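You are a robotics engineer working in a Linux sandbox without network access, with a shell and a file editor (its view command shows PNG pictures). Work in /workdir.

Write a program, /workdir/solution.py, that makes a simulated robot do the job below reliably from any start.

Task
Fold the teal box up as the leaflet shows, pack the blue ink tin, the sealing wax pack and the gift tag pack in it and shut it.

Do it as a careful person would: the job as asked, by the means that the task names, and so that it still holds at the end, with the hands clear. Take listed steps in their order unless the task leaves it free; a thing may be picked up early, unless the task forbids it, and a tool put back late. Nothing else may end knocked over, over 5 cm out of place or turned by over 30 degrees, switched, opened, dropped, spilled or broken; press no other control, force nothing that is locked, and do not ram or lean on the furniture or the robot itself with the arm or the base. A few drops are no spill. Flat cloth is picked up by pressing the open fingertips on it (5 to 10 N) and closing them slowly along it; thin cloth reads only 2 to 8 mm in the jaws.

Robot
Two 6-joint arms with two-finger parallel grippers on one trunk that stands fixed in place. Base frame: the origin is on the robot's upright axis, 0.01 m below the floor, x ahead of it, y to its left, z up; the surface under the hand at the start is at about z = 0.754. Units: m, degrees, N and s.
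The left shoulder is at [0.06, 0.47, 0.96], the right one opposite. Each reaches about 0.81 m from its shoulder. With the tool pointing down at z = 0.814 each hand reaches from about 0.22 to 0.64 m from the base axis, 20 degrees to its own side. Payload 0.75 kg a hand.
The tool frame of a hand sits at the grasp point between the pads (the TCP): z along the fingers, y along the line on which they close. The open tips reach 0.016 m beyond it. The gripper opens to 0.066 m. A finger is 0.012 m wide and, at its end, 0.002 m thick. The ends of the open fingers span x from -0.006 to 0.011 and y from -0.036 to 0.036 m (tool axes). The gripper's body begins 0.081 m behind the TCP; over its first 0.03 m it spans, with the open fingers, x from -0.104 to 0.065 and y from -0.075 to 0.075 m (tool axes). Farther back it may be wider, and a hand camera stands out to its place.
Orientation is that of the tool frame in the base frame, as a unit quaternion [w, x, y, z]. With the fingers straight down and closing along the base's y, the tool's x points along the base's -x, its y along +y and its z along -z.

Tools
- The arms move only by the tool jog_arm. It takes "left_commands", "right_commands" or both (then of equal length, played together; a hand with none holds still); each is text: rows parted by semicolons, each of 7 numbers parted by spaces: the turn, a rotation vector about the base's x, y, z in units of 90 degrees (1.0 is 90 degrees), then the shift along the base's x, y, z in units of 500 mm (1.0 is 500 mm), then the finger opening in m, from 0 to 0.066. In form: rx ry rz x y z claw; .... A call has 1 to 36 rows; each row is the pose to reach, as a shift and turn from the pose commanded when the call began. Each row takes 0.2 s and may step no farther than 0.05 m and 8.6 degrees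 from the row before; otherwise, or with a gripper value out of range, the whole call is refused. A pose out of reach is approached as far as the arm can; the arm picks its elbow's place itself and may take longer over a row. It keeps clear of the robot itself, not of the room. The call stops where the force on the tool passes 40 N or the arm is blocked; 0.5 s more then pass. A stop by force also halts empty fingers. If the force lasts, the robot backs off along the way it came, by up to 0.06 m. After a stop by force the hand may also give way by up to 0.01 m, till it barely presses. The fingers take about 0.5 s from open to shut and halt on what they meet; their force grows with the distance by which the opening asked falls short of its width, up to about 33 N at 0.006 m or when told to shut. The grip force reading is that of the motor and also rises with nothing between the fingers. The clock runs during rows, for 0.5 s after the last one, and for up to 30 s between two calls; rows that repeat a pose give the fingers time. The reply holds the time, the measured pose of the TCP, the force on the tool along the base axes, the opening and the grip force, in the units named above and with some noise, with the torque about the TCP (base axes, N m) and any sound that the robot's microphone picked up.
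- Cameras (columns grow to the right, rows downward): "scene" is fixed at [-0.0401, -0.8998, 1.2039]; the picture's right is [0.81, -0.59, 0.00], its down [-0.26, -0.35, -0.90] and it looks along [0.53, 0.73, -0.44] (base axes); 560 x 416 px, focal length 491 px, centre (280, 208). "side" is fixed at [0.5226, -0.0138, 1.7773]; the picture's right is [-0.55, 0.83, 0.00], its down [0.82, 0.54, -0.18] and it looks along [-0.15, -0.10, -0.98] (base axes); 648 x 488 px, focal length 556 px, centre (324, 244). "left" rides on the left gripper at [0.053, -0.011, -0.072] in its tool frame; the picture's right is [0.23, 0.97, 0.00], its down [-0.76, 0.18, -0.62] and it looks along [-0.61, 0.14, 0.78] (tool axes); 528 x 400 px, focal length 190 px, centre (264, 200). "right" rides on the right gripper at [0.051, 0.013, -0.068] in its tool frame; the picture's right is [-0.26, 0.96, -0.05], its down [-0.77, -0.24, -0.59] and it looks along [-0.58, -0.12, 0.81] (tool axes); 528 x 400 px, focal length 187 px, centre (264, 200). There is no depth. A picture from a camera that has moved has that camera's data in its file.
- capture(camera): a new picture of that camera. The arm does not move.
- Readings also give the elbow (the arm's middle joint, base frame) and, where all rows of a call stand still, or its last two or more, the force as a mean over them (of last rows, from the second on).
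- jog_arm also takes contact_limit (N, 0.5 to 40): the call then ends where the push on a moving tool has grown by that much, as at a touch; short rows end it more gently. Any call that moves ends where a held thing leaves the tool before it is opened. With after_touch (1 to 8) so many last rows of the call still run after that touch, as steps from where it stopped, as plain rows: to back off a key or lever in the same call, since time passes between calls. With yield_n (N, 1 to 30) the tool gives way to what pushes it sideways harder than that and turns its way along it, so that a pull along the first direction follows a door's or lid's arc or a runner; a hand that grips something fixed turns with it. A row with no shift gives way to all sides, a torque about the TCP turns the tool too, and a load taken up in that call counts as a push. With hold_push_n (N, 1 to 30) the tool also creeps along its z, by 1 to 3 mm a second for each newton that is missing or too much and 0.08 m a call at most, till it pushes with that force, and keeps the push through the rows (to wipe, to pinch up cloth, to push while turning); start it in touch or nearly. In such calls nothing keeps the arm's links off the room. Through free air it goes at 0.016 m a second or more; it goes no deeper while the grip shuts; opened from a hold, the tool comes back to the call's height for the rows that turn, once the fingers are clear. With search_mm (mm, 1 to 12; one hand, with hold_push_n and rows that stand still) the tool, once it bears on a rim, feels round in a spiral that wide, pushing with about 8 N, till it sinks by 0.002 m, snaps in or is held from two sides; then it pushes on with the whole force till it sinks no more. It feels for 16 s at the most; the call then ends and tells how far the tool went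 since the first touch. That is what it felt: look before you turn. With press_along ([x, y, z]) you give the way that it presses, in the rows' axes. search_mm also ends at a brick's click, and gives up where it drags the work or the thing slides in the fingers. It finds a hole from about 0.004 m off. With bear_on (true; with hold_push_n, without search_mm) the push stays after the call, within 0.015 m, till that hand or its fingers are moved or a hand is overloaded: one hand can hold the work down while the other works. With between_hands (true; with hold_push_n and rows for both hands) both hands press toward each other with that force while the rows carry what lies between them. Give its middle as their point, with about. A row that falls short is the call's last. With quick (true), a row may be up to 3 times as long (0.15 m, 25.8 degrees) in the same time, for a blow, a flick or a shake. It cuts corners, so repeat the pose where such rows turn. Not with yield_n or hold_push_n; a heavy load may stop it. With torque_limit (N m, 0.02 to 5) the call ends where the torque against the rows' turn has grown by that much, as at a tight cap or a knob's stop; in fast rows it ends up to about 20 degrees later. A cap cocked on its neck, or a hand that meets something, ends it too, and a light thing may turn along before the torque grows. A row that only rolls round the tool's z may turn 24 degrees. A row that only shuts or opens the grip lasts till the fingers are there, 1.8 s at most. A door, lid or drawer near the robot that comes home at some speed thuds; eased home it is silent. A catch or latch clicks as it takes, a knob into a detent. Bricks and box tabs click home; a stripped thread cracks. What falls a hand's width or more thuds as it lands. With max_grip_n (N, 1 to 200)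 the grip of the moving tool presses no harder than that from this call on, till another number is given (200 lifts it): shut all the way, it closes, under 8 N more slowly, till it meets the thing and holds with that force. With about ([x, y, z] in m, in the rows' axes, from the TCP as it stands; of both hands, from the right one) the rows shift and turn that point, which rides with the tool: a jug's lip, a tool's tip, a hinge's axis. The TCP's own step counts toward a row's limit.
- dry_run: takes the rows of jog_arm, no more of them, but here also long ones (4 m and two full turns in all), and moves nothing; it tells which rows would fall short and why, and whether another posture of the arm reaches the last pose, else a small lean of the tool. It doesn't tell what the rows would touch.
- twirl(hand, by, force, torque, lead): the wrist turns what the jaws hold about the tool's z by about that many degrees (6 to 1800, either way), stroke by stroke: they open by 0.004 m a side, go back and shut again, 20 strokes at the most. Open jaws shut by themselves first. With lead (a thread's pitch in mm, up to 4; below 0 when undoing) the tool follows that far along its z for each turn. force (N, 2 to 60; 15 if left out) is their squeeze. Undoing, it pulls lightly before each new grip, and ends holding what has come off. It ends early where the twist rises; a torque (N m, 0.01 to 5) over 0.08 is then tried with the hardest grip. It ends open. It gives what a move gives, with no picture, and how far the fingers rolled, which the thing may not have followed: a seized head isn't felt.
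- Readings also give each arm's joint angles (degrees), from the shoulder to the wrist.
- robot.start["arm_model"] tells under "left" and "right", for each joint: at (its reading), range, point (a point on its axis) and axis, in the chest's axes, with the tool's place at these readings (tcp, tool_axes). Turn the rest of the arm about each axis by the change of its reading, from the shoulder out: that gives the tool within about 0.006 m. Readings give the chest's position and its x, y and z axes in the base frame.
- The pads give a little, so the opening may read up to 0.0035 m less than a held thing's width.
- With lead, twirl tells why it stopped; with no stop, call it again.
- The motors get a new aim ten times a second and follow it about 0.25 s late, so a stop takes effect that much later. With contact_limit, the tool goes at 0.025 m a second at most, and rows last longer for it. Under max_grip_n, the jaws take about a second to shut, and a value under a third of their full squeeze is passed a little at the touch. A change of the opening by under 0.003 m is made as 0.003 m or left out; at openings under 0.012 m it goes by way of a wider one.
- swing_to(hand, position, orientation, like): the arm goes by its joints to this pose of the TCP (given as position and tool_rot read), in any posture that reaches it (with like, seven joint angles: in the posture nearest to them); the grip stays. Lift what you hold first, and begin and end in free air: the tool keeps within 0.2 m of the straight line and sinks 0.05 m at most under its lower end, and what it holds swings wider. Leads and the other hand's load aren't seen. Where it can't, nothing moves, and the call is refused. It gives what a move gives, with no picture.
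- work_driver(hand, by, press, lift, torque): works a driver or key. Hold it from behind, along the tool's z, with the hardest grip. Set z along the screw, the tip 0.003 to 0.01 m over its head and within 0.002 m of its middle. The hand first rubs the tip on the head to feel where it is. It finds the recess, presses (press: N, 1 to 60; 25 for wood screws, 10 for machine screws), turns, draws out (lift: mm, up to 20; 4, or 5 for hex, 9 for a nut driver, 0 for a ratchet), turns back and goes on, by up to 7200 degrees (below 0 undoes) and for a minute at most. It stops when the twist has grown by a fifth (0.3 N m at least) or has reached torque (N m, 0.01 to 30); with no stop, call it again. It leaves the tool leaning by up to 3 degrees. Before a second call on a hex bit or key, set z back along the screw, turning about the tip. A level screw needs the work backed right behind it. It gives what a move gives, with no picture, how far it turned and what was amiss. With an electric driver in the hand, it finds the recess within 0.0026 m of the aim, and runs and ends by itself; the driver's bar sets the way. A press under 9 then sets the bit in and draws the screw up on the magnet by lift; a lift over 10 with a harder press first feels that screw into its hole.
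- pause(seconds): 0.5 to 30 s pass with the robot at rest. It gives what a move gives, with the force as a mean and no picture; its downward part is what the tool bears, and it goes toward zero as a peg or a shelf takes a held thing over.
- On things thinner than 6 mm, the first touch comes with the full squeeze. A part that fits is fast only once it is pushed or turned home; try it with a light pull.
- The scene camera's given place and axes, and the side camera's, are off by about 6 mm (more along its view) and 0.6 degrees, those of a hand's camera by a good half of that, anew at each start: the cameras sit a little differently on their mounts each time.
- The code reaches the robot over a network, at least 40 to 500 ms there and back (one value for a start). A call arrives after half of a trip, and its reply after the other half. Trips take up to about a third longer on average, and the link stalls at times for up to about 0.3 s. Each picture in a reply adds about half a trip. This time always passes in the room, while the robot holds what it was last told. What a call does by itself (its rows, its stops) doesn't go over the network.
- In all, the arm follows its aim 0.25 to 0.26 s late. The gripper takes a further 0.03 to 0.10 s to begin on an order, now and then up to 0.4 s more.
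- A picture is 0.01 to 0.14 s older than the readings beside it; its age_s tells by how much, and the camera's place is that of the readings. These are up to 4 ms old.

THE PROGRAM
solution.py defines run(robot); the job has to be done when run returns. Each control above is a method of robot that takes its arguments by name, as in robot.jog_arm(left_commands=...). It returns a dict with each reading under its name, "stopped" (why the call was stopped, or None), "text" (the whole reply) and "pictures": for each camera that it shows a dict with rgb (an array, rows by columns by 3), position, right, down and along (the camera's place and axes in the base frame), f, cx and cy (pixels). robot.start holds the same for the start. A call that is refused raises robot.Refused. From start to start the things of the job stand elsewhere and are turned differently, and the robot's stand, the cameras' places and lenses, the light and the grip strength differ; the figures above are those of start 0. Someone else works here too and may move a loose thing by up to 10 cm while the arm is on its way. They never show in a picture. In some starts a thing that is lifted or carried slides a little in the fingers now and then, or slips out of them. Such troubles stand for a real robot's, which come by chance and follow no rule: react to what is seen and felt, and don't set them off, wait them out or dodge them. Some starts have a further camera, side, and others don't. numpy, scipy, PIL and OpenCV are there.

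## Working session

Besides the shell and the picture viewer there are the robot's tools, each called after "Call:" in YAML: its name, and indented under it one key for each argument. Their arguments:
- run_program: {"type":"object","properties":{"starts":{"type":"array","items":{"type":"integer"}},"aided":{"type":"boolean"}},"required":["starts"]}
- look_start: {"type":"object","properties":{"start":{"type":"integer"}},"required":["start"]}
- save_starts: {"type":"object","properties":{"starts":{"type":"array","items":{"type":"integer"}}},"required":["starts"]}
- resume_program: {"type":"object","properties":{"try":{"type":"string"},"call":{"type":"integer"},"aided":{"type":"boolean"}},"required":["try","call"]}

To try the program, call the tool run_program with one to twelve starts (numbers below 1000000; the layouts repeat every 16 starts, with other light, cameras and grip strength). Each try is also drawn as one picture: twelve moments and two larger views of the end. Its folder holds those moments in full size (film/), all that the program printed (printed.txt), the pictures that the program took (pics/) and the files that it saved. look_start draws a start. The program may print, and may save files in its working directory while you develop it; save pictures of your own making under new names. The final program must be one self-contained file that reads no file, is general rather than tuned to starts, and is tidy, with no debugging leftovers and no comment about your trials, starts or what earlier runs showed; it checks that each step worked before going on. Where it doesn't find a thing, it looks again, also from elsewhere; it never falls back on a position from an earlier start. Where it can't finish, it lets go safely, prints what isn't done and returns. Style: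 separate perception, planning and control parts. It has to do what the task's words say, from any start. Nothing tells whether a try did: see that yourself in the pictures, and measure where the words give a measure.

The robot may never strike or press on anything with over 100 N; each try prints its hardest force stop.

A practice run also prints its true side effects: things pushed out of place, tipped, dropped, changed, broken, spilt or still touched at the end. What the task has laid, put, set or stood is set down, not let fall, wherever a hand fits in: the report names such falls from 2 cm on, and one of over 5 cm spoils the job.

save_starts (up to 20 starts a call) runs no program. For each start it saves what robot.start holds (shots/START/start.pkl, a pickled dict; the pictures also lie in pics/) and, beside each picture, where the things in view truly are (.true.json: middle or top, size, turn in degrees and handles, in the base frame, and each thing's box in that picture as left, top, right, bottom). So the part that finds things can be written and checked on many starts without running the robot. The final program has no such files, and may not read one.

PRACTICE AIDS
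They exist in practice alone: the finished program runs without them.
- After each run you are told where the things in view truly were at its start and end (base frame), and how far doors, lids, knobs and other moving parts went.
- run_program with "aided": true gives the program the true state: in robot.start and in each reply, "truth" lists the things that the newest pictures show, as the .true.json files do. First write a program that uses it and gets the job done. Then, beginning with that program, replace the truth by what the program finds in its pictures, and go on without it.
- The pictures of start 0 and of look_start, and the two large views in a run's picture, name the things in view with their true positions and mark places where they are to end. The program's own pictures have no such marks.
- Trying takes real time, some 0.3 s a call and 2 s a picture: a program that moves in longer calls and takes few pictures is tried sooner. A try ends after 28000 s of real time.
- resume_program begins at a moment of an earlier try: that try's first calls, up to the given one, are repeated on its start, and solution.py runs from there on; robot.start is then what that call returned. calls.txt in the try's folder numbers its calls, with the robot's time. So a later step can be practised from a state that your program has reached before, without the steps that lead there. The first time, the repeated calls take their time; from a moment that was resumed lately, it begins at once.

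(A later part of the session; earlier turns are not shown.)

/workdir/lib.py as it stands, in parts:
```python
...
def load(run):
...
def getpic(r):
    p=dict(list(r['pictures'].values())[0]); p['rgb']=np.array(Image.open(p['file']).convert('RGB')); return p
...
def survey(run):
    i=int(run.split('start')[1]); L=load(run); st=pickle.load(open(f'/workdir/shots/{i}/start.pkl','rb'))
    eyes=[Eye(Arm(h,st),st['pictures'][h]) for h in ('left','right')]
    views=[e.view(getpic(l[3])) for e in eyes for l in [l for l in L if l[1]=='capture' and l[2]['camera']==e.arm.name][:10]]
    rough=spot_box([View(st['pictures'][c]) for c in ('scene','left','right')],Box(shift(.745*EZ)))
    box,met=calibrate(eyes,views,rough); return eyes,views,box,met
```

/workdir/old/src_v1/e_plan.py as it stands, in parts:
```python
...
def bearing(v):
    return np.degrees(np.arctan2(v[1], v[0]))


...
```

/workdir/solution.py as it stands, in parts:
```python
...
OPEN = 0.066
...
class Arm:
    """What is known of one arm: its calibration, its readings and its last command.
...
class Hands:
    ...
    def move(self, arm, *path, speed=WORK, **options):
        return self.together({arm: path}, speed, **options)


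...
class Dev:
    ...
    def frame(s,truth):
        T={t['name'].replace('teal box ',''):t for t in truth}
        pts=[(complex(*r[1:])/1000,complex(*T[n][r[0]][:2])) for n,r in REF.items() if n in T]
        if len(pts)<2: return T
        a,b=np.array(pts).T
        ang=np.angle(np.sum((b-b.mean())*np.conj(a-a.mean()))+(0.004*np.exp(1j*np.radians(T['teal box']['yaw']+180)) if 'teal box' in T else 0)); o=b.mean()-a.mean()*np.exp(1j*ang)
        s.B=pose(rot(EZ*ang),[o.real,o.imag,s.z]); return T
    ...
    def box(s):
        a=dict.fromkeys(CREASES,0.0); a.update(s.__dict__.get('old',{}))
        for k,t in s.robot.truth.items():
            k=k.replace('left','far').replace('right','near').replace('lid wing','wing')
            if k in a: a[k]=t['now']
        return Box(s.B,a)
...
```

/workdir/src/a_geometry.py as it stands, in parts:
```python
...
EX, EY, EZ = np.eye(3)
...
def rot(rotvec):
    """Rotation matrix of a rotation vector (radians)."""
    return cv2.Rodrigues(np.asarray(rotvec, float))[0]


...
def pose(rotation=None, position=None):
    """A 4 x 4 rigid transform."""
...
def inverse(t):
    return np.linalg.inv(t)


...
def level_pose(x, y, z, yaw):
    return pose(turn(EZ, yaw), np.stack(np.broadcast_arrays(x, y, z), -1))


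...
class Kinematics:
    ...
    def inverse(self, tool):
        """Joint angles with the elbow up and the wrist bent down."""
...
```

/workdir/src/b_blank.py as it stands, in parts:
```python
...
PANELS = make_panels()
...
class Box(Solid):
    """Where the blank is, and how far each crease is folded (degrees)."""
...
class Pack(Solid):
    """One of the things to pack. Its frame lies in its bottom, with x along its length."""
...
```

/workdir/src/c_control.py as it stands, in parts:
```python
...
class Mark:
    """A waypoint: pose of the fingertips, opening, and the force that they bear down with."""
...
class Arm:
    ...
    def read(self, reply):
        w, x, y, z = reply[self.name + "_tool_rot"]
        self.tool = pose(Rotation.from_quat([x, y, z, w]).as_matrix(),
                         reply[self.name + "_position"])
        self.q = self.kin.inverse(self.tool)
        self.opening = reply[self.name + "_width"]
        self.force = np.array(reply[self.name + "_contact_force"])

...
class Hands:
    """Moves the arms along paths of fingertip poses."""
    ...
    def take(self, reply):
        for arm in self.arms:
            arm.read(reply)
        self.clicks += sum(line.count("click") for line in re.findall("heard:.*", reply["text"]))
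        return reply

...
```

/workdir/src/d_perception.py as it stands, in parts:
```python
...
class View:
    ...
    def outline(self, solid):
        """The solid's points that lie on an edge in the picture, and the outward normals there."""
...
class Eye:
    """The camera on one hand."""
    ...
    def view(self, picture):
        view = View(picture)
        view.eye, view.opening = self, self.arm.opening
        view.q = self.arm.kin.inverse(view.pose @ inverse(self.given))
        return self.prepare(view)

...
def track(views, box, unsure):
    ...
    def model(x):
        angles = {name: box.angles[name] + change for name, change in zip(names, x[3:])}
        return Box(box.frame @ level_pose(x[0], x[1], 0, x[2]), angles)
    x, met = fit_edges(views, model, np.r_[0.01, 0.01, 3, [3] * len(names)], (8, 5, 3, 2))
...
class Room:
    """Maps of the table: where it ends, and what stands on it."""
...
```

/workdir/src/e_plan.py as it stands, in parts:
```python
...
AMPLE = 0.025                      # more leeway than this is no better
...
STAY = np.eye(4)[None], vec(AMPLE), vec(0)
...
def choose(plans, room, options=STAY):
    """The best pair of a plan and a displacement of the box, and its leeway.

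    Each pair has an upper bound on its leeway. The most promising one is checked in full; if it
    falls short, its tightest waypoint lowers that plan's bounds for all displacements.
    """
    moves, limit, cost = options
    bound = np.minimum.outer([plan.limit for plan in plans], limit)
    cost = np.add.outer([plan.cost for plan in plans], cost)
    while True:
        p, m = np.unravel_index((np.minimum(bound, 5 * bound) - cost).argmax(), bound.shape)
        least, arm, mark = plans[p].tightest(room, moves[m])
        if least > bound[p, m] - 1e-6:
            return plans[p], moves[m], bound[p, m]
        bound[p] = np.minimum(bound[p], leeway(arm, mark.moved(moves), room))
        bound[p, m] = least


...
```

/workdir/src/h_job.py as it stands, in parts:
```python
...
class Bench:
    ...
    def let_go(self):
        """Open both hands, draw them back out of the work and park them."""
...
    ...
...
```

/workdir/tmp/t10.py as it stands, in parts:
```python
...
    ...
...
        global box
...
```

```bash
        local = inverse(self.box.frame) @ frame
        for attempt in range(3):
            views = self.pictures(*viewpoints(arms, self.room, self.box.frame @ local,
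                                              height + 0.03 * attempt, 0.08))
            self.box, met = track(views, self.box, unsure)
            if met > 0.42:
                return
            if attempt:
                self.box = spot_box(self.overview(), self.box) or self.box
        raise Unfinished("the box can't be made out")

    def look_at(self, arm, name, low, high):
        self.look([arm], self.box.crease(name), {name: (low, high)})

    def arrange(self, plans):
        """The best plan for a step; plans(box, hands) lists them. Slides the box where needed."""
        for _ in range(3):
            plan, move, room = choose(list(plans(self.box, self.hands)), self.room,
                                      displacements(self.box, self.room))
            if np.allclose(move, np.eye(4)):
                break
            slide = choose(list(slides(self.box, self.hands, move)), self.room)[0]
            if self.perform(slide.script):
                self.box = self.box.moved(move @ self.box.frame)
            self.look([plan.arm], self.box.frame, {})
        else:
            plan, _, room = choose(list(plans(self.box, self.hands)), self.room)
        if room < -0.015:
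            raise Unfinished("the hands have no room for it")
        return plan


class Job(Bench):
    """The steps. Each is repeated until the cameras show that it has worked."""

    def steps(self):
        ears = [f"{side} {end} ear" for end in ("back", "front") for side in SIDES]
        return [("find the box", self.survey),
                ("fold the sides up", self.fold_sides),
                *[(f"fold the {ear} in", partial(self.fold_ear, ear)) for ear in ears],
                ("start the front wall", self.start_front),
                ("lock the front wall", self.lock_front),
                ("fold the lid's wings", self.fold_wings),
                ("fold the lid's flap", partial(self.fold, "lid flap", 42, 98)),
                ("fold the back wall up", self.raise_back),
                *[(f"pack the {name}", partial(self.pack, name)) for name in PACKS],
                ("shut the lid", self.shut)]

    def until(self, name, goal, tries):
        """Counts the attempts at a crease until it rests at that angle."""
        for attempt in range(tries):
            if self.box.angles[name] >= goal:
                return
            yield attempt
        if self.box.angles[name] < goal - 6:
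            raise Unfinished(f"the {name} doesn't stay folded")

    def fold(self, name, goal, last):
        for _ in self.until(name, goal, 14):
            plan = self.arrange(partial(folds, name=name, last=last))
            before = self.box.angles[name]
            self.perform(plan.script)
            self.box = self.box.folded({name: min(before + 28, goal + 5)})
            self.look_at(plan.arm, name, before - 6, min(before + 48, goal + 18))

    def fold_sides(self):
        def ease(name):
            return choose(list(folds(self.box, self.hands, name, 138)), self.room)[2]
        for name in sorted((side + " side" for side in SIDES), key=ease, reverse=True):
            self.fold(name, 77, 138)

    def fold_wings(self):
        for side in SIDES:
            self.fold(side + " wing", 88, 161)

    def fold_ear(self, name):
        for _ in self.until(name, 76, 4):
            plan = self.arrange(partial(ear_twists, name=name))
            self.perform(plan.script)
            corner = self.box.frame @ shift(PANELS[name].crease[:3, 3] * (0.6, 0.8, 0))
            self.look([plan.arm], corner @ pose(turn(EZ, 90)), {name: (-12, 108)})

    def start_front(self):
        for _ in self.until("front wall", 18, 4):
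            self.perform(self.arrange(rocks).script)
            self.look_at(self.hands.left, "front wall", -3, 42)

    def lock_front(self):
        self.perform(self.arrange(front_rolls).script)
        self.box = self.box.folded({"front wall": 90, "wall top": 82, "inner wall": 98})
        self.look_at(self.hands.left, "front wall", 45, 93)
        self.perform(self.arrange(tab_presses).script)

    def raise_back(self):
        for _ in self.until("back wall", 30, 3):
            self.perform(self.arrange(back_raisings).script)
            self.box = self.box.folded({"back wall": 45})
            self.look([self.hands.right], self.box.crease("back wall"), {"back wall": (0, 66)}, 0.3)

    def pack(self, name):
        pass

    def shut(self):
        self.perform(self.arrange(shuttings).script)


def run(robot):
    job = Job(robot)
    steps = job.steps()
    try:
        while steps:
            steps[0][1]()
            del steps[0]
    except (Unfinished, Stopped, robot.Refused) as trouble:
        print(f"Stopped: {trouble}. Not done: {'; '.join(name for name, _ in steps)}.")
    job.let_go()
E
sed -i 's/^from itertools import product/from contextlib import suppress\nfrom functools import partial\nfrom itertools import product/' src/a_geometry.py
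cat > tmp/t10.py <<'E'
"""dry planning of the whole job on surveyed layouts"""
from lib import *
import time
class R: pass
for run in sys.argv[1:]:
    i=int(run.split('start')[1])
    eyes,views,box,met=survey(run); room=Room(views,box); room.note(filter(None,[spot_pack(views,n,room.z,room.to_edge>-.03) for n in PACKS]))
    r=R(); r.start=load(run)[0][3]; H=Hands(r); H.arms=H.left,H.right=[e.arm for e in eyes]
    def step(label,plans,after):
        global box
        t=time.time(); P=list(plans(box,H)); p,m,l=choose(P,room,displacements(box,room)); s=''
        if not np.allclose(m,np.eye(4)):
            S=list(slides(box,H,m)); sp,_,sl=choose(S,room); box=box.moved(m@box.frame); s='-> %d %d %d by %s%s %d'%(*(box.frame[:2,3]*1000),round(bearing(box.frame[:2,0])),sp.arm.name[0],'drag'*int(sp.cost>.02),sl*1000)
        print(f' {label}:{p.arm.name[0]}{P.index(p)} {l*1000:.0f}',s,'(%.0fs)'%(time.time()-t) if time.time()-t>3 else '',end='|'); box=box.folded(after)
    print('\n',i,box.frame[:2,3])
    for n in ('far side','near side'):
        for a in (28,60,84): step(n[0]+'s',partial(folds,name=n,last=138),{n:a})
    for n in [f"{side} {end} ear" for end in ("back", "front") for side in SIDES]: step(''.join(w[0] for w in n.split()),partial(ear_twists,name=n),{n:88})
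    step('rock',rocks,{'front wall':27}); step('roll',front_rolls,{'front wall':90,'wall top':90,'inner wall':90}); step('tab',tab_presses,{})
    for n in ('far wing','near wing'):
        for a in (28,60,95): step(n[0]+'w',partial(folds,name=n,last=161),{n:a})
    for a in (28,50): step('fl',partial(folds,name='lid flap',last=98),{'lid flap':a})
    step('back',back_raisings,{'back wall':43}); step('shut',shuttings,{})
E
./py tmp/t10.py 049_start{13,7,10,2}
```

```text
 13 [0.27 0.  ]
 fs:l1 25  | fs:l1 25  | fs:r10 25 -> 324 -60 0 by rdrag 17 | ns:r10 23 -> 385 -280 30 by r 11 | ns:r10 25  | ns:r10 25  | fbe:r18 19  | nbe:r30 25  | ffe:r28 25 -> 375 -280 10 by r 25 | nfe:r21 17  | rock:r24 25 -> 365 -239 10 by r 25 | roll:l0 25 -> 314 -100 10 by r 14 | tab:l1 25  | fw:r7 25  | fw:r6 25  | fw:r7 25  | nw:r6 25 -> 320 -99 20 by r 25 | nw:r6 25  | nw:r6 25  | fl:r6 25  | fl:r6 25  | back:r0 25  | shut:r0 17  |
 7 [ 0.45 -0.2 ]
 fs:r14 25  | fs:r10 25  | fs:r10 25  | ns:r11 25  | ns:r10 25  | ns:r12 25  | fbe:r20 25  | nbe:r26 25 -> 430 -200 -5 by r 25 | ffe:r28 25 -> 400 -220 0 by r 25 | nfe:r21 17 -> 395 -220 10 by r 25 | rock:r24 25  | roll:l1 17 -> 405 -80 -15 by r 25 | tab:r2 25 -> 395 -99 -5 by r 25 | fw:r6 25  | fw:r6 25  | fw:r6 25  | nw:r6 25 -> 410 -99 0 by r 25 | nw:r6 25  | nw:r6 25  | fl:r6 25  | fl:r6 25  | back:r2 25 -> 400 -140 0 by r 25 | shut:r1 17  |
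 10 [ 0.37 -0.25]
 fs:r10 25  | fs:r10 25  | fs:r11 25  | ns:r11 25 -> 410 -260 -10 by r 25 | ns:r11 25  | ns:r11 25  | fbe:r20 19  | nbe:r24 25 -> 365 -280 0 by r 25 | ffe:r28 25  | nfe:r21 6 -> 360 -260 15 by r 25 | rock:r24 25 -> 345 -240 15 by r 25 | roll:l4 4 -> 330 -140 -10 by r 25 | tab:r2 25  | fw:r6 25  | fw:r8 25  | fw:r8 25  | nw:r7 25 -> 380 -160 5 by r 25 | nw:r6 25  | nw:r6 25  | fl:r6 25  | fl:r6 25  | back:r2 23  | shut:r1 17  |
 2 [ 0.35 -0.15]
 fs:r10 25  | fs:r10 25  | fs:r11 25  | ns:r11 25 -> 404 -160 -15 by r 25 | ns:r11 25  | ns:r11 25  | fbe:r16 25  | nbe:r24 25  | ffe:r28 25 -> 364 -180 -10 by r 25 | nfe:l8 14 -> 325 -140 -5 by r 25 | rock:r24 25 -> 385 -160 -10 by r 25 | roll:l0 20 -> 325 -99 5 by r 25 | tab:l1 25  | fw:r6 25  | fw:r6 25  | fw:r7 25  | nw:r6 25 -> 360 -80 10 by r 25 | nw:r6 25  | nw:r6 25  | fl:r6 25  | fl:r6 25  | back:r0 25 -> 340 -80 15 by r 25 | shut:r0 17  |
```

```bash
cd /workdir && mkdir -p old/exp && mv exp/* old/exp/ && python3 - <<'E'
p='src/e_plan.py'; s=open(p).read()
s=s.replace('''        p, m = np.unravel_index((np.minimum(bound, 5 * bound) - cost).argmax(), bound.shape)
''','''        worth = np.interp(bound, (-1, 0, 0.01, AMPLE), (-5, 0, 0.01, 0.016)) - cost
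        p, m = np.unravel_index(worth.argmax(), worth.shape)
''')
open(p,'w').write(s)
E
cat > exp/dev.py <<'E'


# ---- development harness (not part of the final program)
import pickle, os, time, glob, traceback
np.set_printoptions(precision=1,suppress=True,linewidth=200)
class Rec:
    def __init__(self, robot):
        self._r=robot; self.start=robot.start; self.Refused=robot.Refused; self.n=0; self.truth={}
        self._f=open('log.pkl','wb'); self._dump('start',{},robot.start); self.last=robot.start
    def _dump(self,name,kw,r):
        self.now={t['name'].replace('teal box ','').replace('left','far').replace('right','near').replace('lid wing','wing'):t for t in r.get('truth') or []}; self.truth.update(self.now)
        q=dict(r); q['pictures']={k:{a:b for a,b in v.items() if a!='rgb' or name=='start'} for k,v in r.get('pictures',{}).items()}
        pickle.dump((self.n,name,kw,q,None),self._f); self._f.flush()
    def note(self,kind,data): pickle.dump((self.n,kind,{},{},data),self._f); self._f.flush()
    def __getattr__(self,name):
        f=getattr(self._r,name)
        def g(**kw):
            self.n+=1
            try: r=f(**kw)
            except self.Refused as e: print(self.n,'REFUSED',name,str(e)[:200]); raise
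            self._dump(name,kw,r); self.last=r
            for l in r['text'].split('\n'):
                if any(k in l for k in ('stopped','out of reach','heard')): print('   !',self.n,l.replace('approached as far as the arm can','').split(';')[0].split('(the readings')[0][:150],flush=True)
            return r
        return g
REF={'teal box':('centre',0,0),'back wall':('pivot',0,-81.6),'front wall':('pivot',0,81.6),'far side':('pivot',94,0),'near side':('pivot',-94,0),'inside':('top',0,-1.8)}
def short(n): return ''.join(w[0] for w in n.split()).upper() if ' ' in n and 'wing' not in n else n[0]+'wing' if 'wing' in n else n
def true_frame(T,z):
    pts=[(complex(*r[1:])/1000,complex(*T[n][r[0]][:2])) for n,r in REF.items() if n in T]
    if len(pts)<2: return None
    a,b=np.array(pts).T
    ang=np.angle(np.sum((b-b.mean())*np.conj(a-a.mean()))+(0.004*np.exp(1j*np.radians(T['teal box']['yaw']+180)) if 'teal box' in T else 0)); o=b.mean()-a.mean()*np.exp(1j*ang)
    return pose(rot(EZ*ang),[o.real,o.imag,z])
_track=track; _choose=choose; J=None; VERBOSE=set(); SNAP=set(); STOP_AFTER=None
def track(views,box,unsure):
    new,met=_track(views,box,unsure); r=J.robot; r.note('track',(len(views),box.frame,box.angles,unsure,new.frame,new.angles,met))
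    B=true_frame(r.now,box.frame[2,3]); d=inverse(box.frame)@new.frame; s='  %d met %.2f moved %.0f %.0f %.0f'%(r.n,met,*(d[:2,3]*1000),bearing(d[:2,0]))
    if B is not None: e=inverse(B)@new.frame; s+=' err %.0f %.0f %.1f'%(*(e[:2,3]*1000),bearing(e[:2,0]))
    for n,a in new.angles.items():
        t=r.truth.get(n,{}).get('now',np.nan)
        if n in unsure or (abs(a-t)>7 and n in r.now): s+=' %s %.0f/%.0f'%(short(n),a,t)
    print(s,flush=True); return new,met
def choose(plans,room,options=STAY):
    p,m,l=_choose(plans,room,options); F=m@J.box.frame
    print(' [%s%d %.0f%s]'%(p.arm.name[0],plans.index(p),l*1000,'' if np.allclose(m,np.eye(4)) else ' -> %.0f %.0f %.0f'%(*(F[:2,3]*1000),bearing(F[:2,0]))),end=''); return p,m,l
_run=Hands.run; shown={}
def say(label,arm=None):
    r=J.robot; s=''
    for n,t in r.now.items():
        if 'now' in t and abs(shown.get(n,0)-t['now'])>1.2: shown[n]=t['now']; s+=' %s=%.0f'%(short(n),t['now'])
    B=true_frame(r.now,J.box.frame[2,3])
    if B is not None: d=inverse(J.box.frame)@B; s+=' | box %.0f %.0f %.0f'%(*(d[:2,3]*1000),bearing(d[:2,0]))+(' tilt %s'%r.now['teal box']['tilt'] if r.now.get('teal box',{}).get('tilt') else '')
    if arm: R=J.box.frame[:3,:3].T; s+=' | %s e %.0f %.0f %.0f w%.0f F %.0f %.0f %.0f'%(arm.name[0],*(R@(arm.tip-arm.goal.tip)[:3,3]*1000),arm.opening*1000,*(R@arm.force))
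    print('    ',r.n,label,s,flush=True)
def _vrun(self,move):
    _run(self,move)
    if any(v in J.label for v in SNAP): J.robot.capture(camera='scene')
    if any(v in J.label for v in VERBOSE): say('',move.arm)
Hands.run=_vrun
def plain(o,skip): return {k:((v.tip,v.width,v.press) if isinstance(v,Mark) else v) for k,v in o.__dict__.items() if k not in skip}
def key(r): return '%.1f_%.3f'%(r['t'],r['left_position'][0]+r['right_position'][1])
def checkpoint(k):
    r=J.hands.take(J.robot.pause(seconds=0.5))
    pickle.dump(dict(k=k,n=J.robot.n,arms=[plain(a,('kin',)) for a in J.hands.arms],eyes=[plain(e,('arm',)) for e in J.eyes.values()],box=(J.box.frame,J.box.angles),room=J.room.__dict__,
        packs={n:p and (p.frame,p.size) for n,p in J.packs.items()}),open('state_%s.pkl'%key(r),'wb')); print('MARK call',J.robot.n,'t',r['t'],flush=True)
def run(robot):
    global J
    robot=Rec(robot); k=0
    if robot.start.get('t',0)>0:
        st=pickle.load(open(sorted(glob.glob('/workdir/runs/*/state_%s.pkl'%key(robot.start)))[-1],'rb')); k=st['k']; robot.n=st['n']
        z=pickle.load(open('/workdir/shots/0/start.pkl','rb')); robot.start={'arm_model':z['arm_model'],**robot.start,'pictures':z['pictures']}
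        J=Job(robot)
        for a,d,e in zip(J.hands.arms,st['arms'],st['eyes']): a.__dict__.update(d); a.goal=Mark(*a.goal); J.eyes[a].__dict__.update(e)
        J.box=Box(*st['box']); J.room=Room.__new__(Room); J.room.__dict__.update(st['room']); J.packs={n:p and Pack(n,*p) for n,p in st['packs'].items()}
    else: J=Job(robot)
    try:
        for k,(J.label,step) in list(enumerate(J.steps()))[k:]:
            print('==',J.label,end=': '); step()
            if k==0: print('z %.4f'%J.room.z,[(n[:4],p and (p.frame[:2,3]*1000).round()) for n,p in J.packs.items()])
            checkpoint(k+1)
            if STOP_AFTER and STOP_AFTER in J.label: break
    except Exception as e: print('\nFAILED',traceback.format_exc()[-700:] if not isinstance(e,Unfinished) else e)
    J.let_go()
E
cat > exp/a.py <<'E'
VERBOSE={'lock','start the front','back wall','shut'}
E
cat > last <<'E'
#!/bin/bash
# last [start]: printed output of the newest run(s)
cd /workdir; n=$(ls runs | sort | tail -1 | cut -d_ -f1); for d in runs/${n}_start${1:-*}; do echo "#### $d"; cut -c1-220 $d/printed.txt; done
E
python3 - <<'E'
p='/workdir/lib.py'; s=open(p).read()
s=s.replace("st=pickle.load(open(f'/workdir/shots/{i}/start.pkl','rb'))\n","st=L[0][3] if 'rgb' in L[0][3]['pictures']['left'] else pickle.load(open(f'/workdir/shots/{i}/start.pkl','rb'))\n")
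open(p,'w').write(s)
E
./mk a
```

```text
(no output)
```

Call:
run_program:
  starts: [7,2,13,10]
  aided: true

```text
start 7: the program ran to its end; ended at 485 s after 229 calls; force stops 0; side effects: none; picture: runs/050_start7/film.png
truly, at the start (base frame, m): teal box middle [0.454, -0.204, 0.75], turned 173.0 degrees; blue ink tin middle [0.536, 0.052, 0.762], turned -168.0 degrees; teal box inside top [0.453, -0.205, 0.752], turned 173.0 degrees; sealing wax pack middle [0.526, 0.165, 0.763], turned 176.0 degrees; gift tag pack middle [0.509, 0.238, 0.762], turned -3.0 degrees; teal box right side middle [0.334, -0.189, 0.75], turned to 0.0 degrees (shut 90.0, open 0.0); teal box right front ear middle [0.347, -0.082, 0.75], turned to -0.0 degrees (shut 90.0, open 0.0); picking tray middle [0.518, 0.139, 0.755], turned 6.0 degrees; teal box right back ear middle [0.321, -0.295, 0.75], turned to 0.0 degrees (shut 90.0, open 0.0); teal box inner wall middle [0.474, -0.037, 0.75], turned to -0.0 degrees (shut 90.0, open 0.0); teal box front wall middle [0.467, -0.096, 0.75], turned to -0.0 degrees (shut 90.0, open 0.0); teal box wall top middle [0.471, -0.066, 0.75], turned to -0.0 degrees (shut 90.0, open 0.0); teal box back wall middle [0.44, -0.311, 0.75], turned to -0.0 degrees (shut 90.0, open 0.0); teal box right lid wing middle [0.318, -0.403, 0.75], turned to 0.0 degrees (shut 90.0, open 0.0); teal box left side middle [0.573, -0.219, 0.75], turned to 0.0 degrees (shut 90.0, open 0.0); teal box left front ear middle [0.587, -0.112, 0.75], turned to -0.0 degrees (shut 90.0, open 0.0)
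truly, at the end (base frame, m): teal box middle [0.437, -0.209, 0.751], turned 170.0 degrees; blue ink tin middle [0.536, 0.052, 0.762], turned -168.0 degrees; teal box inside top [0.437, -0.211, 0.752], turned 170.0 degrees; sealing wax pack middle [0.526, 0.165, 0.763], turned 176.0 degrees; gift tag pack middle [0.509, 0.238, 0.762], turned -3.0 degrees; teal box right back ear middle [0.321, -0.297, 0.777], turned to -1.2 degrees (shut 90.0, open 0.0); teal box right lid wing middle [0.291, -0.401, 0.751], turned to 0.0 degrees (shut 90.0, open 0.0); teal box lid middle [0.4, -0.417, 0.75], turned to 0.0 degrees (shut 90.0, open 0.0); teal box lid flap middle [0.383, -0.514, 0.751], turned to 0.0 degrees (shut 90.0, open 0.0); teal box back wall middle [0.418, -0.316, 0.751], turned to -0.0 degrees (shut 90.0, open 0.0); teal box right side middle [0.341, -0.191, 0.777], turned to 80.4 degrees (shut 90.0, open 0.0); teal box left back ear middle [0.508, -0.304, 0.789], turned to 84.3 degrees (shut 90.0, open 0.0); teal box left lid wing middle [0.508, -0.44, 0.751], turned to 0.0 degrees (shut 90.0, open 0.0); teal box left side middle [0.546, -0.228, 0.772], turned to 53.4 degrees (shut 90.0, open 0.0); teal box right front ear middle [0.359, -0.086, 0.777], turned to -1.2 degrees (shut 90.0, open 0.0); picking tray middle [0.518, 0.139, 0.755], turned 6.0 degrees
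truly, parts that move: teal box right side turns from 90 (shut) to 0 (open) degrees: 0 at the start, 0 to 136.7 on the way, 80.4 at the end; teal box right front ear turns from 90 (shut) to 0 (open) degrees: -0 at the start, -4.6 to 0.1 on the way, -1.2 at the end; teal box right back ear turns from 90 (shut) to 0 (open) degrees: 0 at the start, -4.6 to 0.1 on the way, -1.2 at the end; teal box inner wall turns from 90 (shut) to 0 (open) degrees: -0 at the start, -0 to 1 on the way, 0.1 at the end; teal box front wall turns from 90 (shut) to 0 (open) degrees: -0 at the start, -1.9 to 0.2 on the way, 0 at the end; teal box wall top turns from 90 (shut) to 0 (open) degrees: -0 at the start, -0.1 to 0.4 on the way, -0.1 at the end; teal box back wall turns from 90 (shut) to 0 (open) degrees: -0 at the start, -0 to 0.7 on the way, -0 at the end; teal box right lid wing turns from 90 (shut) to 0 (open) degrees: 0 at the start, 0 to 0 on the way, 0 at the end
== find the box: z 0.7476 [('blue', array([534.,  56.])), ('seal', array([526., 168.])), ('gift', array([506., 240.]))]
MARK call 47 t 79.9
== fold the sides up:  [r14 25] [r11 25] [r14 25]  58 met 0.82 moved -3 -0 -1 err -1 2 0.3 FS 7/8
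 [r10 21]  69 met 0.74 moved -11 -0 -1 err -0 2 0.4 FS 20/21
 [r10 25]  77 met 0.76 moved -13 -4 1 err -0 2 0.4 FS 34/33
 [r10 25]  85 met 0.74 moved -2 -1 1 err -0 2 0.3 FS 57/56
 [r10 25]   ! 88 stopped in row 13 (right hand): the held thing left the tool
  95 met 0.76 moved -1 -2 0 err -1 1 0.3 FS 83/83
 [r11 18]  106 met 0.58 moved 2 1 0 err -2 3 0.3 FS 0/82 NS 10/12
 [r11 22]  117 met 0.59 moved 8 -1 -0 err -1 2 0.4 FS 0/82 NS 22/24
 [r11 25]  125 met 0.62 moved 11 0 -0 err -1 2 0.4 FS 0/82 NS 33/34
 [r11 25]  133 met 0.53 moved 0 0 -0 err -0 2 0.2 FS 0/82 NS 56/56
 [r17 25]  142 met 0.67 moved 4 2 0 err -1 2 0.3 FS 0/82 NS 81/81
MARK call 143 t 278.7
== fold the far back ear in:  [r20 25]  157 met 0.76 moved 7 -2 -1 err -0 3 0.3 FS 5/54 FBE 75/93 NS 0/80
 [r20 25]  170 met 0.64 moved -1 -1 -0 err -0 3 0.3 FS 4/53 FBE 66/62 NS 0/80
 [r20 25]  183 met 0.66 moved -7 -2 -2 err -0 3 0.4 FS 1/54 FBE 87/84 NS 0/80
MARK call 184 t 419.5
== fold the near back ear in:  [r26 25 -> 430 -200 -5] [r4 25]  192 met 0.35 moved -1 -6 -5 err -9 2 0.1 FS 0/53 FBE 0/84 NS 0/80
  196 met 0.14 moved 6 36 -3 err -4 38 -2.5 FS 0/53 FBE 0/84 NS 0/80
  214 met 0.39 moved -0 1 -1 err -0 2 0.3 FS 0/53 FBE 0/84 NS 0/80

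FAILED the box can't be made out

start 2: the program ran to its end; ended at 443 s after 228 calls; force stops 0; side effects: none; picture: runs/050_start2/film.png
truly, at the start (base frame, m): teal box middle [0.352, -0.146, 0.738], turned -175.0 degrees; blue ink tin middle [0.332, 0.157, 0.75], turned 83.0 degrees; teal box inside top [0.352, -0.147, 0.74], turned -175.0 degrees; sealing wax pack middle [0.401, 0.175, 0.75], turned -64.0 degrees; gift tag pack middle [0.463, 0.219, 0.749], turned 37.0 degrees; picking tray middle [0.402, 0.184, 0.742], turned -70.0 degrees; teal box right side middle [0.232, -0.157, 0.738], turned to 0.0 degrees (shut 90.0, open 0.0); teal box right front ear middle [0.222, -0.049, 0.738], turned to -0.0 degrees (shut 90.0, open 0.0); teal box front wall middle [0.342, -0.038, 0.738], turned to -0.0 degrees (shut 90.0, open 0.0); teal box wall top middle [0.34, -0.008, 0.738], turned to -0.0 degrees (shut 90.0, open 0.0); teal box inner wall middle [0.337, 0.021, 0.738], turned to -0.0 degrees (shut 90.0, open 0.0); teal box right back ear middle [0.242, -0.264, 0.738], turned to 0.0 degrees (shut 90.0, open 0.0); teal box back wall middle [0.362, -0.254, 0.738], turned to -0.0 degrees (shut 90.0, open 0.0); teal box left side middle [0.472, -0.135, 0.738], turned to 0.0 degrees (shut 90.0, open 0.0); teal box left front ear middle [0.462, -0.028, 0.738], turned to -0.0 degrees (shut 90.0, open 0.0); teal box left back ear middle [0.482, -0.242, 0.738], turned to 0.0 degrees (shut 90.0, open 0.0)
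truly, at the end (base frame, m): teal box middle [0.382, -0.156, 0.738], turned 165.0 degrees; blue ink tin middle [0.332, 0.157, 0.75], turned 83.0 degrees; teal box inside top [0.382, -0.158, 0.74], turned 165.0 degrees; sealing wax pack middle [0.401, 0.175, 0.75], turned -64.0 degrees; gift tag pack middle [0.463, 0.219, 0.749], turned 37.0 degrees; teal box lid middle [0.328, -0.36, 0.738], turned to 0.0 degrees (shut 90.0, open 0.0); teal box lid flap middle [0.303, -0.455, 0.738], turned to 0.0 degrees (shut 90.0, open 0.0); teal box right lid wing middle [0.221, -0.335, 0.738], turned to 0.1 degrees (shut 90.0, open 0.0); teal box right back ear middle [0.258, -0.234, 0.764], turned to -1.1 degrees (shut 90.0, open 0.0); teal box left lid wing middle [0.434, -0.392, 0.738], turned to 0.1 degrees (shut 90.0, open 0.0); teal box left back ear middle [0.452, -0.285, 0.764], turned to -4.9 degrees (shut 90.0, open 0.0); teal box back wall middle [0.355, -0.261, 0.738], turned to -0.0 degrees (shut 90.0, open 0.0); picking tray middle [0.402, 0.184, 0.742], turned -70.0 degrees; teal box right side middle [0.286, -0.131, 0.764], turned to 79.0 degrees (shut 90.0, open 0.0); teal box left side middle [0.477, -0.181, 0.765], turned to 81.8 degrees (shut 90.0, open 0.0); box leaflet middle [0.641, -0.241, 0.869], turned -102.0 degrees
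truly, parts that move: teal box right side turns from 90 (shut) to 0 (open) degrees: 0 at the start, 0 to 134 on the way, 79 at the end; teal box right front ear turns from 90 (shut) to 0 (open) degrees: -0 at the start, -1.2 to 0.1 on the way, -1.1 at the end; teal box front wall turns from 90 (shut) to 0 (open) degrees: -0 at the start, -0 to 0.1 on the way, 0.1 at the end; teal box wall top turns from 90 (shut) to 0 (open) degrees: -0 at the start, -0 to -0 on the way, -0 at the end; teal box inner wall turns from 90 (shut) to 0 (open) degrees: -0 at the start, -0 to -0 on the way, -0 at the end; teal box right back ear turns from 90 (shut) to 0 (open) degrees: 0 at the start, -1.1 to 0.2 on the way, -1.1 at the end; teal box back wall turns from 90 (shut) to 0 (open) degrees: -0 at the start, -0 to 0.1 on the way, -0 at the end; teal box left side turns from 90 (shut) to 0 (open) degrees: 0 at the start, 0 to 141.5 on the way, 81.8 at the end
== find the box: z 0.7365 [('blue', array([334., 152.])), ('seal', array([398., 172.])), ('gift', array([458., 212.]))]
MARK call 47 t 86.8
== fold the sides up:  [r10 25] [r17 -20] [r10 25]  58 met 0.74 moved -9 -2 -1 err -2 -3 -0.3 FS 10/11
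 [r10 25]  69 met 0.70 moved -10 -1 -1 err -2 -4 -0.3 FS 24/25
 [r10 25]  77 met 0.56 moved -13 -3 1 err -2 -3 -0.3 FS 36/36
 [r10 25]  85 met 0.58 moved -1 -1 0 err -2 -3 -0.3 FS 59/59
 [r10 25]  94 met 0.68 moved -1 -1 0 err -3 -3 -0.6 FS 83/83
 [r11 25 -> 405 -160 -15] [r8 25]  102 met 0.64 moved 2 1 0 err -1 -5 -0.6 FS 0/83
 [r11 25]  113 met 0.65 moved -1 -0 -0 err -2 -5 -0.7 FS 0/83 NS -2/0
 [r11 25]  124 met 0.65 moved 3 2 -0 err -2 -4 -0.7 FS 0/83 NS -1/0
 [r11 25]  135 met 0.74 moved 8 1 -0 err -2 -5 -0.3 FS 0/82 NS 2/4
 [r11 25]  146 met 0.69 moved 7 0 -1 err -1 -5 -0.4 FS 0/82 NS 18/20
 [r11 25]  157 met 0.65 moved 7 -1 -1 err -1 -5 -0.3 FS 0/82 NS 30/31
 [r11 25]  165 met 0.71 moved 12 0 -1 err -1 -5 -0.3 FS 0/82 NS 36/36
 [r11 25]  173 met 0.53 moved -3 1 -0 err -5 -5 -0.7 FS 0/82 NS 62/58
 [r13 25]  182 met 0.75 moved 3 1 0 err -2 -5 -0.5 FS 0/82 NS 80/79
MARK call 183 t 371.2
== fold the far back ear in:  [r16 25 -> 385 -160 -15] [r8 25]  191 met 0.30 moved -4 -1 -0 err -1 -4 -0.4 FS 0/82 NS 0/79
  195 met 0.27 moved 0 -0 0 err -1 -4 -0.4 FS 0/82 NS 0/79
  213 met 0.40 moved 0 1 0 err -3 -4 0.0 FS 0/82 NS 0/79

FAILED the box can't be made out

start 13: the program ran to its end; ended at 211 s after 114 calls; force stops 0; side effects: none; picture: runs/050_start13/film.png
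truly, at the start (base frame, m): teal box middle [0.271, 0.004, 0.754], turned -173.0 degrees; blue ink tin middle [0.447, 0.282, 0.766], turned -120.0 degrees; teal box inside top [0.272, 0.002, 0.756], turned -173.0 degrees; sealing wax pack middle [0.374, 0.307, 0.767], turned -139.0 degrees; gift tag pack middle [0.291, 0.353, 0.766], turned -3.0 degrees; teal box front wall middle [0.258, 0.111, 0.754], turned to -0.0 degrees (shut 90.0, open 0.0); teal box left side middle [0.391, 0.019, 0.754], turned to 0.0 degrees (shut 90.0, open 0.0); teal box wall top middle [0.254, 0.141, 0.754], turned to -0.0 degrees (shut 90.0, open 0.0); teal box left front ear middle [0.377, 0.126, 0.754], turned to -0.0 degrees (shut 90.0, open 0.0); teal box back wall middle [0.285, -0.104, 0.754], turned to -0.0 degrees (shut 90.0, open 0.0); teal box inner wall middle [0.25, 0.17, 0.754], turned to -0.0 degrees (shut 90.0, open 0.0); teal box right side middle [0.152, -0.012, 0.754], turned to 0.0 degrees (shut 90.0, open 0.0); teal box left back ear middle [0.405, -0.087, 0.754], turned to 0.0 degrees (shut 90.0, open 0.0); dish soap middle [0.537, 0.461, 0.865], turned 168.0 degrees; teal box right back ear middle [0.166, -0.118, 0.754], turned to 0.0 degrees (shut 90.0, open 0.0); picking tray middle [0.364, 0.313, 0.759], turned 62.0 degrees
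truly, at the end (base frame, m): teal box middle [0.253, 0.003, 0.754], turned -171.0 degrees; blue ink tin middle [0.447, 0.282, 0.766], turned -120.0 degrees; teal box inside top [0.253, 0.001, 0.756], turned -171.0 degrees; sealing wax pack middle [0.374, 0.307, 0.767], turned -139.0 degrees; gift tag pack middle [0.291, 0.353, 0.766], turned -3.0 degrees; picking tray middle [0.364, 0.313, 0.759], turned 62.0 degrees; teal box lid flap middle [0.302, -0.303, 0.754], turned to 0.0 degrees (shut 90.0, open 0.0); dish soap middle [0.537, 0.461, 0.865], turned 168.0 degrees; teal box lid middle [0.287, -0.206, 0.754], turned to -0.0 degrees (shut 90.0, open 0.0); teal box right lid wing middle [0.179, -0.226, 0.754], turned to 0.0 degrees (shut 90.0, open 0.0); teal box left lid wing middle [0.396, -0.191, 0.754], turned to 0.0 degrees (shut 90.0, open 0.0); teal box inner wall middle [0.226, 0.168, 0.754], turned to -0.0 degrees (shut 90.0, open 0.0); teal box left front ear middle [0.349, 0.128, 0.77], turned to -0.0 degrees (shut 90.0, open 0.0); teal box wall top middle [0.231, 0.139, 0.754], turned to -0.0 degrees (shut 90.0, open 0.0); teal box front wall middle [0.235, 0.11, 0.754], turned to 0.1 degrees (shut 90.0, open 0.0); teal box back wall middle [0.27, -0.104, 0.754], turned to 0.0 degrees (shut 90.0, open 0.0)
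truly, parts that move: teal box front wall turns from 90 (shut) to 0 (open) degrees: -0 at the start, -0 to 0.2 on the way, 0.1 at the end; teal box left side turns from 90 (shut) to 0 (open) degrees: 0 at the start, 0 to 74.9 on the way, 37 at the end; teal box wall top turns from 90 (shut) to 0 (open) degrees: -0 at the start, -0 to -0 on the way, -0 at the end; teal box left front ear turns from 90 (shut) to 0 (open) degrees: -0 at the start, -0 to -0 on the way, -0 at the end; teal box back wall turns from 90 (shut) to 0 (open) degrees: -0 at the start, -0 to -0 on the way, 0 at the end; teal box inner wall turns from 90 (shut) to 0 (open) degrees: -0 at the start, -0 to -0 on the way, -0 at the end; teal box right side turns from 90 (shut) to 0 (open) degrees: 0 at the start, 0 to 0 on the way, 0 at the end; teal box left back ear turns from 90 (shut) to 0 (open) degrees: 0 at the start, 0 to 0 on the way, 0 at the end
== find the box: z 0.7516 [('blue', array([450., 280.])), ('seal', array([378., 308.])), ('gift', array([294., 352.]))]
MARK call 47 t 89.1
== fold the sides up:  [l1 25] [r17 -63] [l1 25]  59 met 0.70 moved -3 1 0 err -0 0 -0.6 FS 11/12
 [l1 25]  70 met 0.51 moved -1 1 -0 err 4 1 -1.6 FS 35/24
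 [l1 25]  78 met 0.17 moved 22 16 2 err 36 15 -0.5 FS 81/37
  82 met 0.14 moved 1 -27 0 err 37 -11 -0.4 FS 81/37
  100 met 0.28 moved -11 10 1 err 31 2 -8.3 FS 80/37

FAILED the box can't be made out

start 10: the program ran to its end; ended at 496 s after 269 calls; force stops 0; side effects: none; picture: runs/050_start10/film.png
truly, at the start (base frame, m): teal box middle [0.377, -0.246, 0.746], turned 176.0 degrees; blue ink tin middle [0.42, 0.008, 0.757], turned -63.0 degrees; teal box inside top [0.377, -0.248, 0.748], turned 176.0 degrees; sealing wax pack middle [0.436, 0.101, 0.757], turned -63.0 degrees; gift tag pack middle [0.483, 0.195, 0.758], turned 155.0 degrees; picking tray middle [0.449, 0.101, 0.751], turned -27.0 degrees; teal box back wall middle [0.369, -0.354, 0.746], turned to -0.0 degrees (shut 90.0, open 0.0); teal box left side middle [0.498, -0.255, 0.746], turned to 0.0 degrees (shut 90.0, open 0.0); teal box front wall middle [0.385, -0.138, 0.746], turned to -0.0 degrees (shut 90.0, open 0.0); teal box right side middle [0.257, -0.238, 0.746], turned to 0.0 degrees (shut 90.0, open 0.0); teal box left back ear middle [0.49, -0.362, 0.746], turned to 0.0 degrees (shut 90.0, open 0.0); teal box wall top middle [0.387, -0.109, 0.746], turned to -0.0 degrees (shut 90.0, open 0.0); teal box inner wall middle [0.389, -0.079, 0.746], turned to -0.0 degrees (shut 90.0, open 0.0); teal box left front ear middle [0.505, -0.148, 0.746], turned to -0.0 degrees (shut 90.0, open 0.0); teal box right back ear middle [0.249, -0.345, 0.746], turned to 0.0 degrees (shut 90.0, open 0.0); teal box right front ear middle [0.265, -0.13, 0.746], turned to -0.0 degrees (shut 90.0, open 0.0)
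truly, at the end (base frame, m): teal box middle [0.391, -0.276, 0.746], turned 176.0 degrees; blue ink tin middle [0.42, 0.008, 0.757], turned -63.0 degrees; teal box inside top [0.391, -0.278, 0.748], turned 176.0 degrees; sealing wax pack middle [0.436, 0.101, 0.757], turned -63.0 degrees; gift tag pack middle [0.483, 0.195, 0.758], turned 155.0 degrees; teal box right back ear middle [0.283, -0.376, 0.772], turned to -0.2 degrees (shut 90.0, open 0.0); teal box right side middle [0.292, -0.268, 0.772], turned to 77.8 degrees (shut 90.0, open 0.0); teal box back wall middle [0.383, -0.384, 0.746], turned to -0.0 degrees (shut 90.0, open 0.0); teal box right lid wing middle [0.265, -0.482, 0.746], turned to 0.1 degrees (shut 90.0, open 0.0); teal box left back ear middle [0.472, -0.359, 0.785], turned to 93.1 degrees (shut 90.0, open 0.0); teal box lid middle [0.375, -0.487, 0.746], turned to 0.0 degrees (shut 90.0, open 0.0); teal box lid flap middle [0.367, -0.585, 0.746], turned to 0.0 degrees (shut 90.0, open 0.0); teal box left side middle [0.501, -0.285, 0.767], turned to 51.4 degrees (shut 90.0, open 0.0); teal box left lid wing middle [0.484, -0.498, 0.746], turned to 0.1 degrees (shut 90.0, open 0.0); teal box right front ear middle [0.3, -0.161, 0.772], turned to -0.2 degrees (shut 90.0, open 0.0); teal box front wall middle [0.399, -0.168, 0.746], turned to 0.0 degrees (shut 90.0, open 0.0)
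truly, parts that move: teal box back wall turns from 90 (shut) to 0 (open) degrees: -0 at the start, -0 to 2.3 on the way, -0 at the end; teal box left side turns from 90 (shut) to 0 (open) degrees: 0 at the start, 0 to 139 on the way, 51.4 at the end; teal box front wall turns from 90 (shut) to 0 (open) degrees: -0 at the start, -1.9 to 0.2 on the way, 0 at the end; teal box right side turns from 90 (shut) to 0 (open) degrees: 0 at the start, 0 to 134.3 on the way, 77.8 at the end; teal box left back ear turns from 90 (shut) to 0 (open) degrees: 0 at the start, -9.1 to 156.2 on the way, 93.1 at the end; teal box wall top turns from 90 (shut) to 0 (open) degrees: -0 at the start, -0.2 to 0.6 on the way, -0.2 at the end; teal box inner wall turns from 90 (shut) to 0 (open) degrees: -0 at the start, -0 to 0.9 on the way, 0.1 at the end; teal box left front ear turns from 90 (shut) to 0 (open) degrees: -0 at the start, -9.1 to -0 on the way, -1 at the end
== find the box: z 0.7437 [('blue', array([418.,   8.])), ('seal', array([434., 100.])), ('gift', array([482., 196.]))]
MARK call 47 t 78.8
== fold the sides up:  [r10 25] [r19 -4] [r10 25]  58 met 0.85 moved -3 -1 -1 err -2 -0 -0.1 FS 3/5
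 [r10 25]  69 met 0.81 moved -12 -0 -1 err -3 0 -0.1 FS 17/18
 [r10 25]  80 met 0.82 moved -11 -2 -1 err -3 -0 -0.1 FS 30/30
 [r10 25]  88 met 0.78 moved -8 -2 0 err -3 -0 -0.3 FS 50/50
 [r10 25]  96 met 0.79 moved -7 -1 0 err -3 -0 -0.2 FS 58/58
 [r10 25]  105 met 0.83 moved -4 -1 0 err -4 0 -0.3 FS 82/82
 [r11 25 -> 400 -260 -20] [r8 25]  113 met 0.53 moved 5 1 0 err -3 -1 -0.1 FS 0/82
 [r11 25]  124 met 0.64 moved 7 1 -1 err -4 -1 -0.3 FS 0/82 NS 7/10
 [r11 25]  135 met 0.48 moved 4 -1 -1 err -6 -2 -0.9 FS 0/82 NS 27/23
 [r11 25]  143 met 0.62 moved 10 0 1 err -3 -1 -0.2 FS 0/82 NS 31/31
 [r11 25]   ! 146 stopped in row 12 (right hand): the held thing left the tool
  152 met 0.58 moved 3 2 0 err -5 -1 -0.4 FS 0/82 NS 52/50
 [r11 25]  160 met 0.61 moved -2 1 0 err -8 -1 -0.2 FS 0/82 NS 66/61
 [r11 25]  169 met 0.66 moved 7 2 0 err -4 -1 -0.3 FS 0/82 NS 76/74
 [r11 25]  178 met 0.66 moved 1 0 0 err -4 -1 -0.6 FS 0/82 NS 80/78
MARK call 179 t 341.9
== fold the far back ear in:  [r16 25 -> 365 -280 0] [r8 25]  187 met 0.31 moved -4 -0 -1 err -3 0 -0.2 FS 0/82 NS 0/78
  191 met 0.28 moved -0 -0 0 err -3 0 -0.2 FS 0/82 NS 0/78
  209 met 0.42 moved -1 4 -0 err -4 0 0.2 FS 0/82 NS 0/78
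 [r16 25]  223 met 0.59 moved -11 0 -5 err -3 0 -0.1 FS 3/51 FBE 92/93 NS 0/78
MARK call 224 t 432.2
== fold the near back ear in:  [r24 22 -> 390 -280 5] [r4 25]  232 met 0.28 moved -15 5 -6 err -17 -1 2.8 FS 0/51 FBE 0/93 NS 0/78
  236 met 0.31 moved 11 1 -4 err -6 -0 -1.4 FS 0/51 FBE 0/93 NS 0/78
  254 met 0.41 moved -9 4 2 err -6 0 0.3 FS 0/51 FBE 0/93 NS 0/78

FAILED the box can't be made out
```

```bash
cd /workdir && python3 - <<'E'
p='src/d_perception.py'; s=open(p).read()
s=s.replace("return Box(box.frame @ level_pose(x[0], x[1], 0, x[2]), angles)","return Box(box.frame @ level_pose(x[0], x[1], 0, x[2]), {**box.angles, **angles})")
open(p,'w').write(s)
p='exp/dev.py'; s=open(p).read()
s=s.replace("class Rec:","""import builtins
def print(*a,**k):
    with open('log.txt','a') as f: builtins.print(*a,file=f,**k)
class Rec:""",1)
s=s.replace("    J.let_go()\n","    J.let_go(); builtins.print(J.label,'|',open('log.txt').read()[-120:])\n")
open(p,'w').write(s)
p='last'; s=open(p).read(); open(p,'w').write(s.replace('printed.txt','log.txt'))
p='lib.py'; s=open(p).read()
s+='''
def lastrun(start): return sorted(glob.glob(f'/workdir/runs/*_start{start}'))[-1].split('/')[-1]
def restore(run):
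    """eyes, room as calibrated in that run (or the latest of that start that has a checkpoint)"""
    import os
    fs=glob.glob(f'/workdir/runs/{run}/state_*.pkl') or sorted(glob.glob(f'/workdir/runs/*_{run.split("_")[1]}/state_*_*.pkl'))
    st=pickle.load(open(fs[-1],'rb')); z=pickle.load(open('/workdir/shots/0/start.pkl','rb')); eyes={}
    for h,d,e in zip(('left','right'),st['arms'],st['eyes']):
        a=Arm(h,z); E=Eye(a,z['pictures'][h]); a.__dict__.update(d); a.goal=Mark(*a.goal); E.__dict__.update(e); eyes[h]=E
    room=Room.__new__(Room); room.__dict__.update(st['room']); return eyes,room,st
REF={'teal box':('centre',0,0),'back wall':('pivot',0,-81.6),'front wall':('pivot',0,81.6),'far side':('pivot',94,0),'near side':('pivot',-94,0),'inside':('top',0,-1.8)}
def named(r): return {t['name'].replace('teal box ','').replace('left','far').replace('right','near').replace('lid wing','wing'):t for t in r.get('truth') or []}
def true_frame(T,z):
    pts=[(complex(*r[1:])/1000,complex(*T[n][r[0]][:2])) for n,r in REF.items() if n in T]
    if len(pts)<2: return None
    a,b=np.array(pts).T
    ang=np.angle(np.sum((b-b.mean())*np.conj(a-a.mean()))+(0.004*np.exp(1j*np.radians(T['teal box']['yaw']+180)) if 'teal box' in T else 0)); o=b.mean()-a.mean()*np.exp(1j*ang)
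    return pose(rot(EZ*ang),[o.real,o.imag,z])
def looks(run,only=None):
    """every track() call of a run: call number, views, prior box, unsure, result, true box"""
    eyes,room,st=restore(run); caps=[]; ang={}; w={'left':OPEN,'right':OPEN}; B=None
    for n,name,kw,r,note in load(run):
        for h in w: w[h]=r.get(h+'_width',w[h])
        T=named(r); ang.update({k:t['now'] for k,t in T.items() if k in PANELS}); F=true_frame(T,room.z); B=B if F is None else F
        if name=='capture': caps.append((kw['camera'],r,dict(w)))
        if name=='track' and (only is None or n in only):
            views=[]
            for c,r,ww in [c for c in caps if c[0] in w][-note[0]:]: eyes[c].arm.opening=ww[c]; views.append(eyes[c].view(getpic(r)))
            yield n,views,Box(*note[1:3]),note[3],Box(*note[4:6]),Box(note[4] if B is None else B,ang)
def overlay(v,*solids,k=1):
    im=cv2.resize((255*((v.rgb-4).clip(0,255)/255)**.8).astype('u1'),None,fx=k,fy=k); im[cv2.resize(np.uint8(v.hidden),None,fx=k,fy=k)>0,2]=90
    for s,c in zip(solids,((255,0,0),(255,255,0),(255,0,255))):
        for p in v.outline(s)[1]: cv2.circle(im,tuple(np.int32((p+.5)*k*8-4)),8,c,-1,shift=3)
    return im
def sheet(ims,cols):
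    ims=list(ims)
    while len(ims)%cols: ims.append(ims[0]*0)
    Image.fromarray(np.vstack([np.hstack(ims[i:i+cols]) for i in range(0,len(ims),cols)])).save('/workdir/tmp/m.png')
'''
open(p,'w').write(s)
E
cat > ov.py <<'E'
"""ov.py RUN|START call...: the looks ending at these calls; red = estimate, yellow = truth"""
from lib import *
run=sys.argv[1] if '_' in sys.argv[1] else lastrun(sys.argv[1])
ims=[overlay(v,new,true) for n,views,old,unsure,new,true in looks(run,[int(a) for a in sys.argv[2:]]) for v in views]
sheet(ims,2 if len(ims)<=4 else 3)
E
./py ov.py 13 70 78
```

```text
(no output)
```

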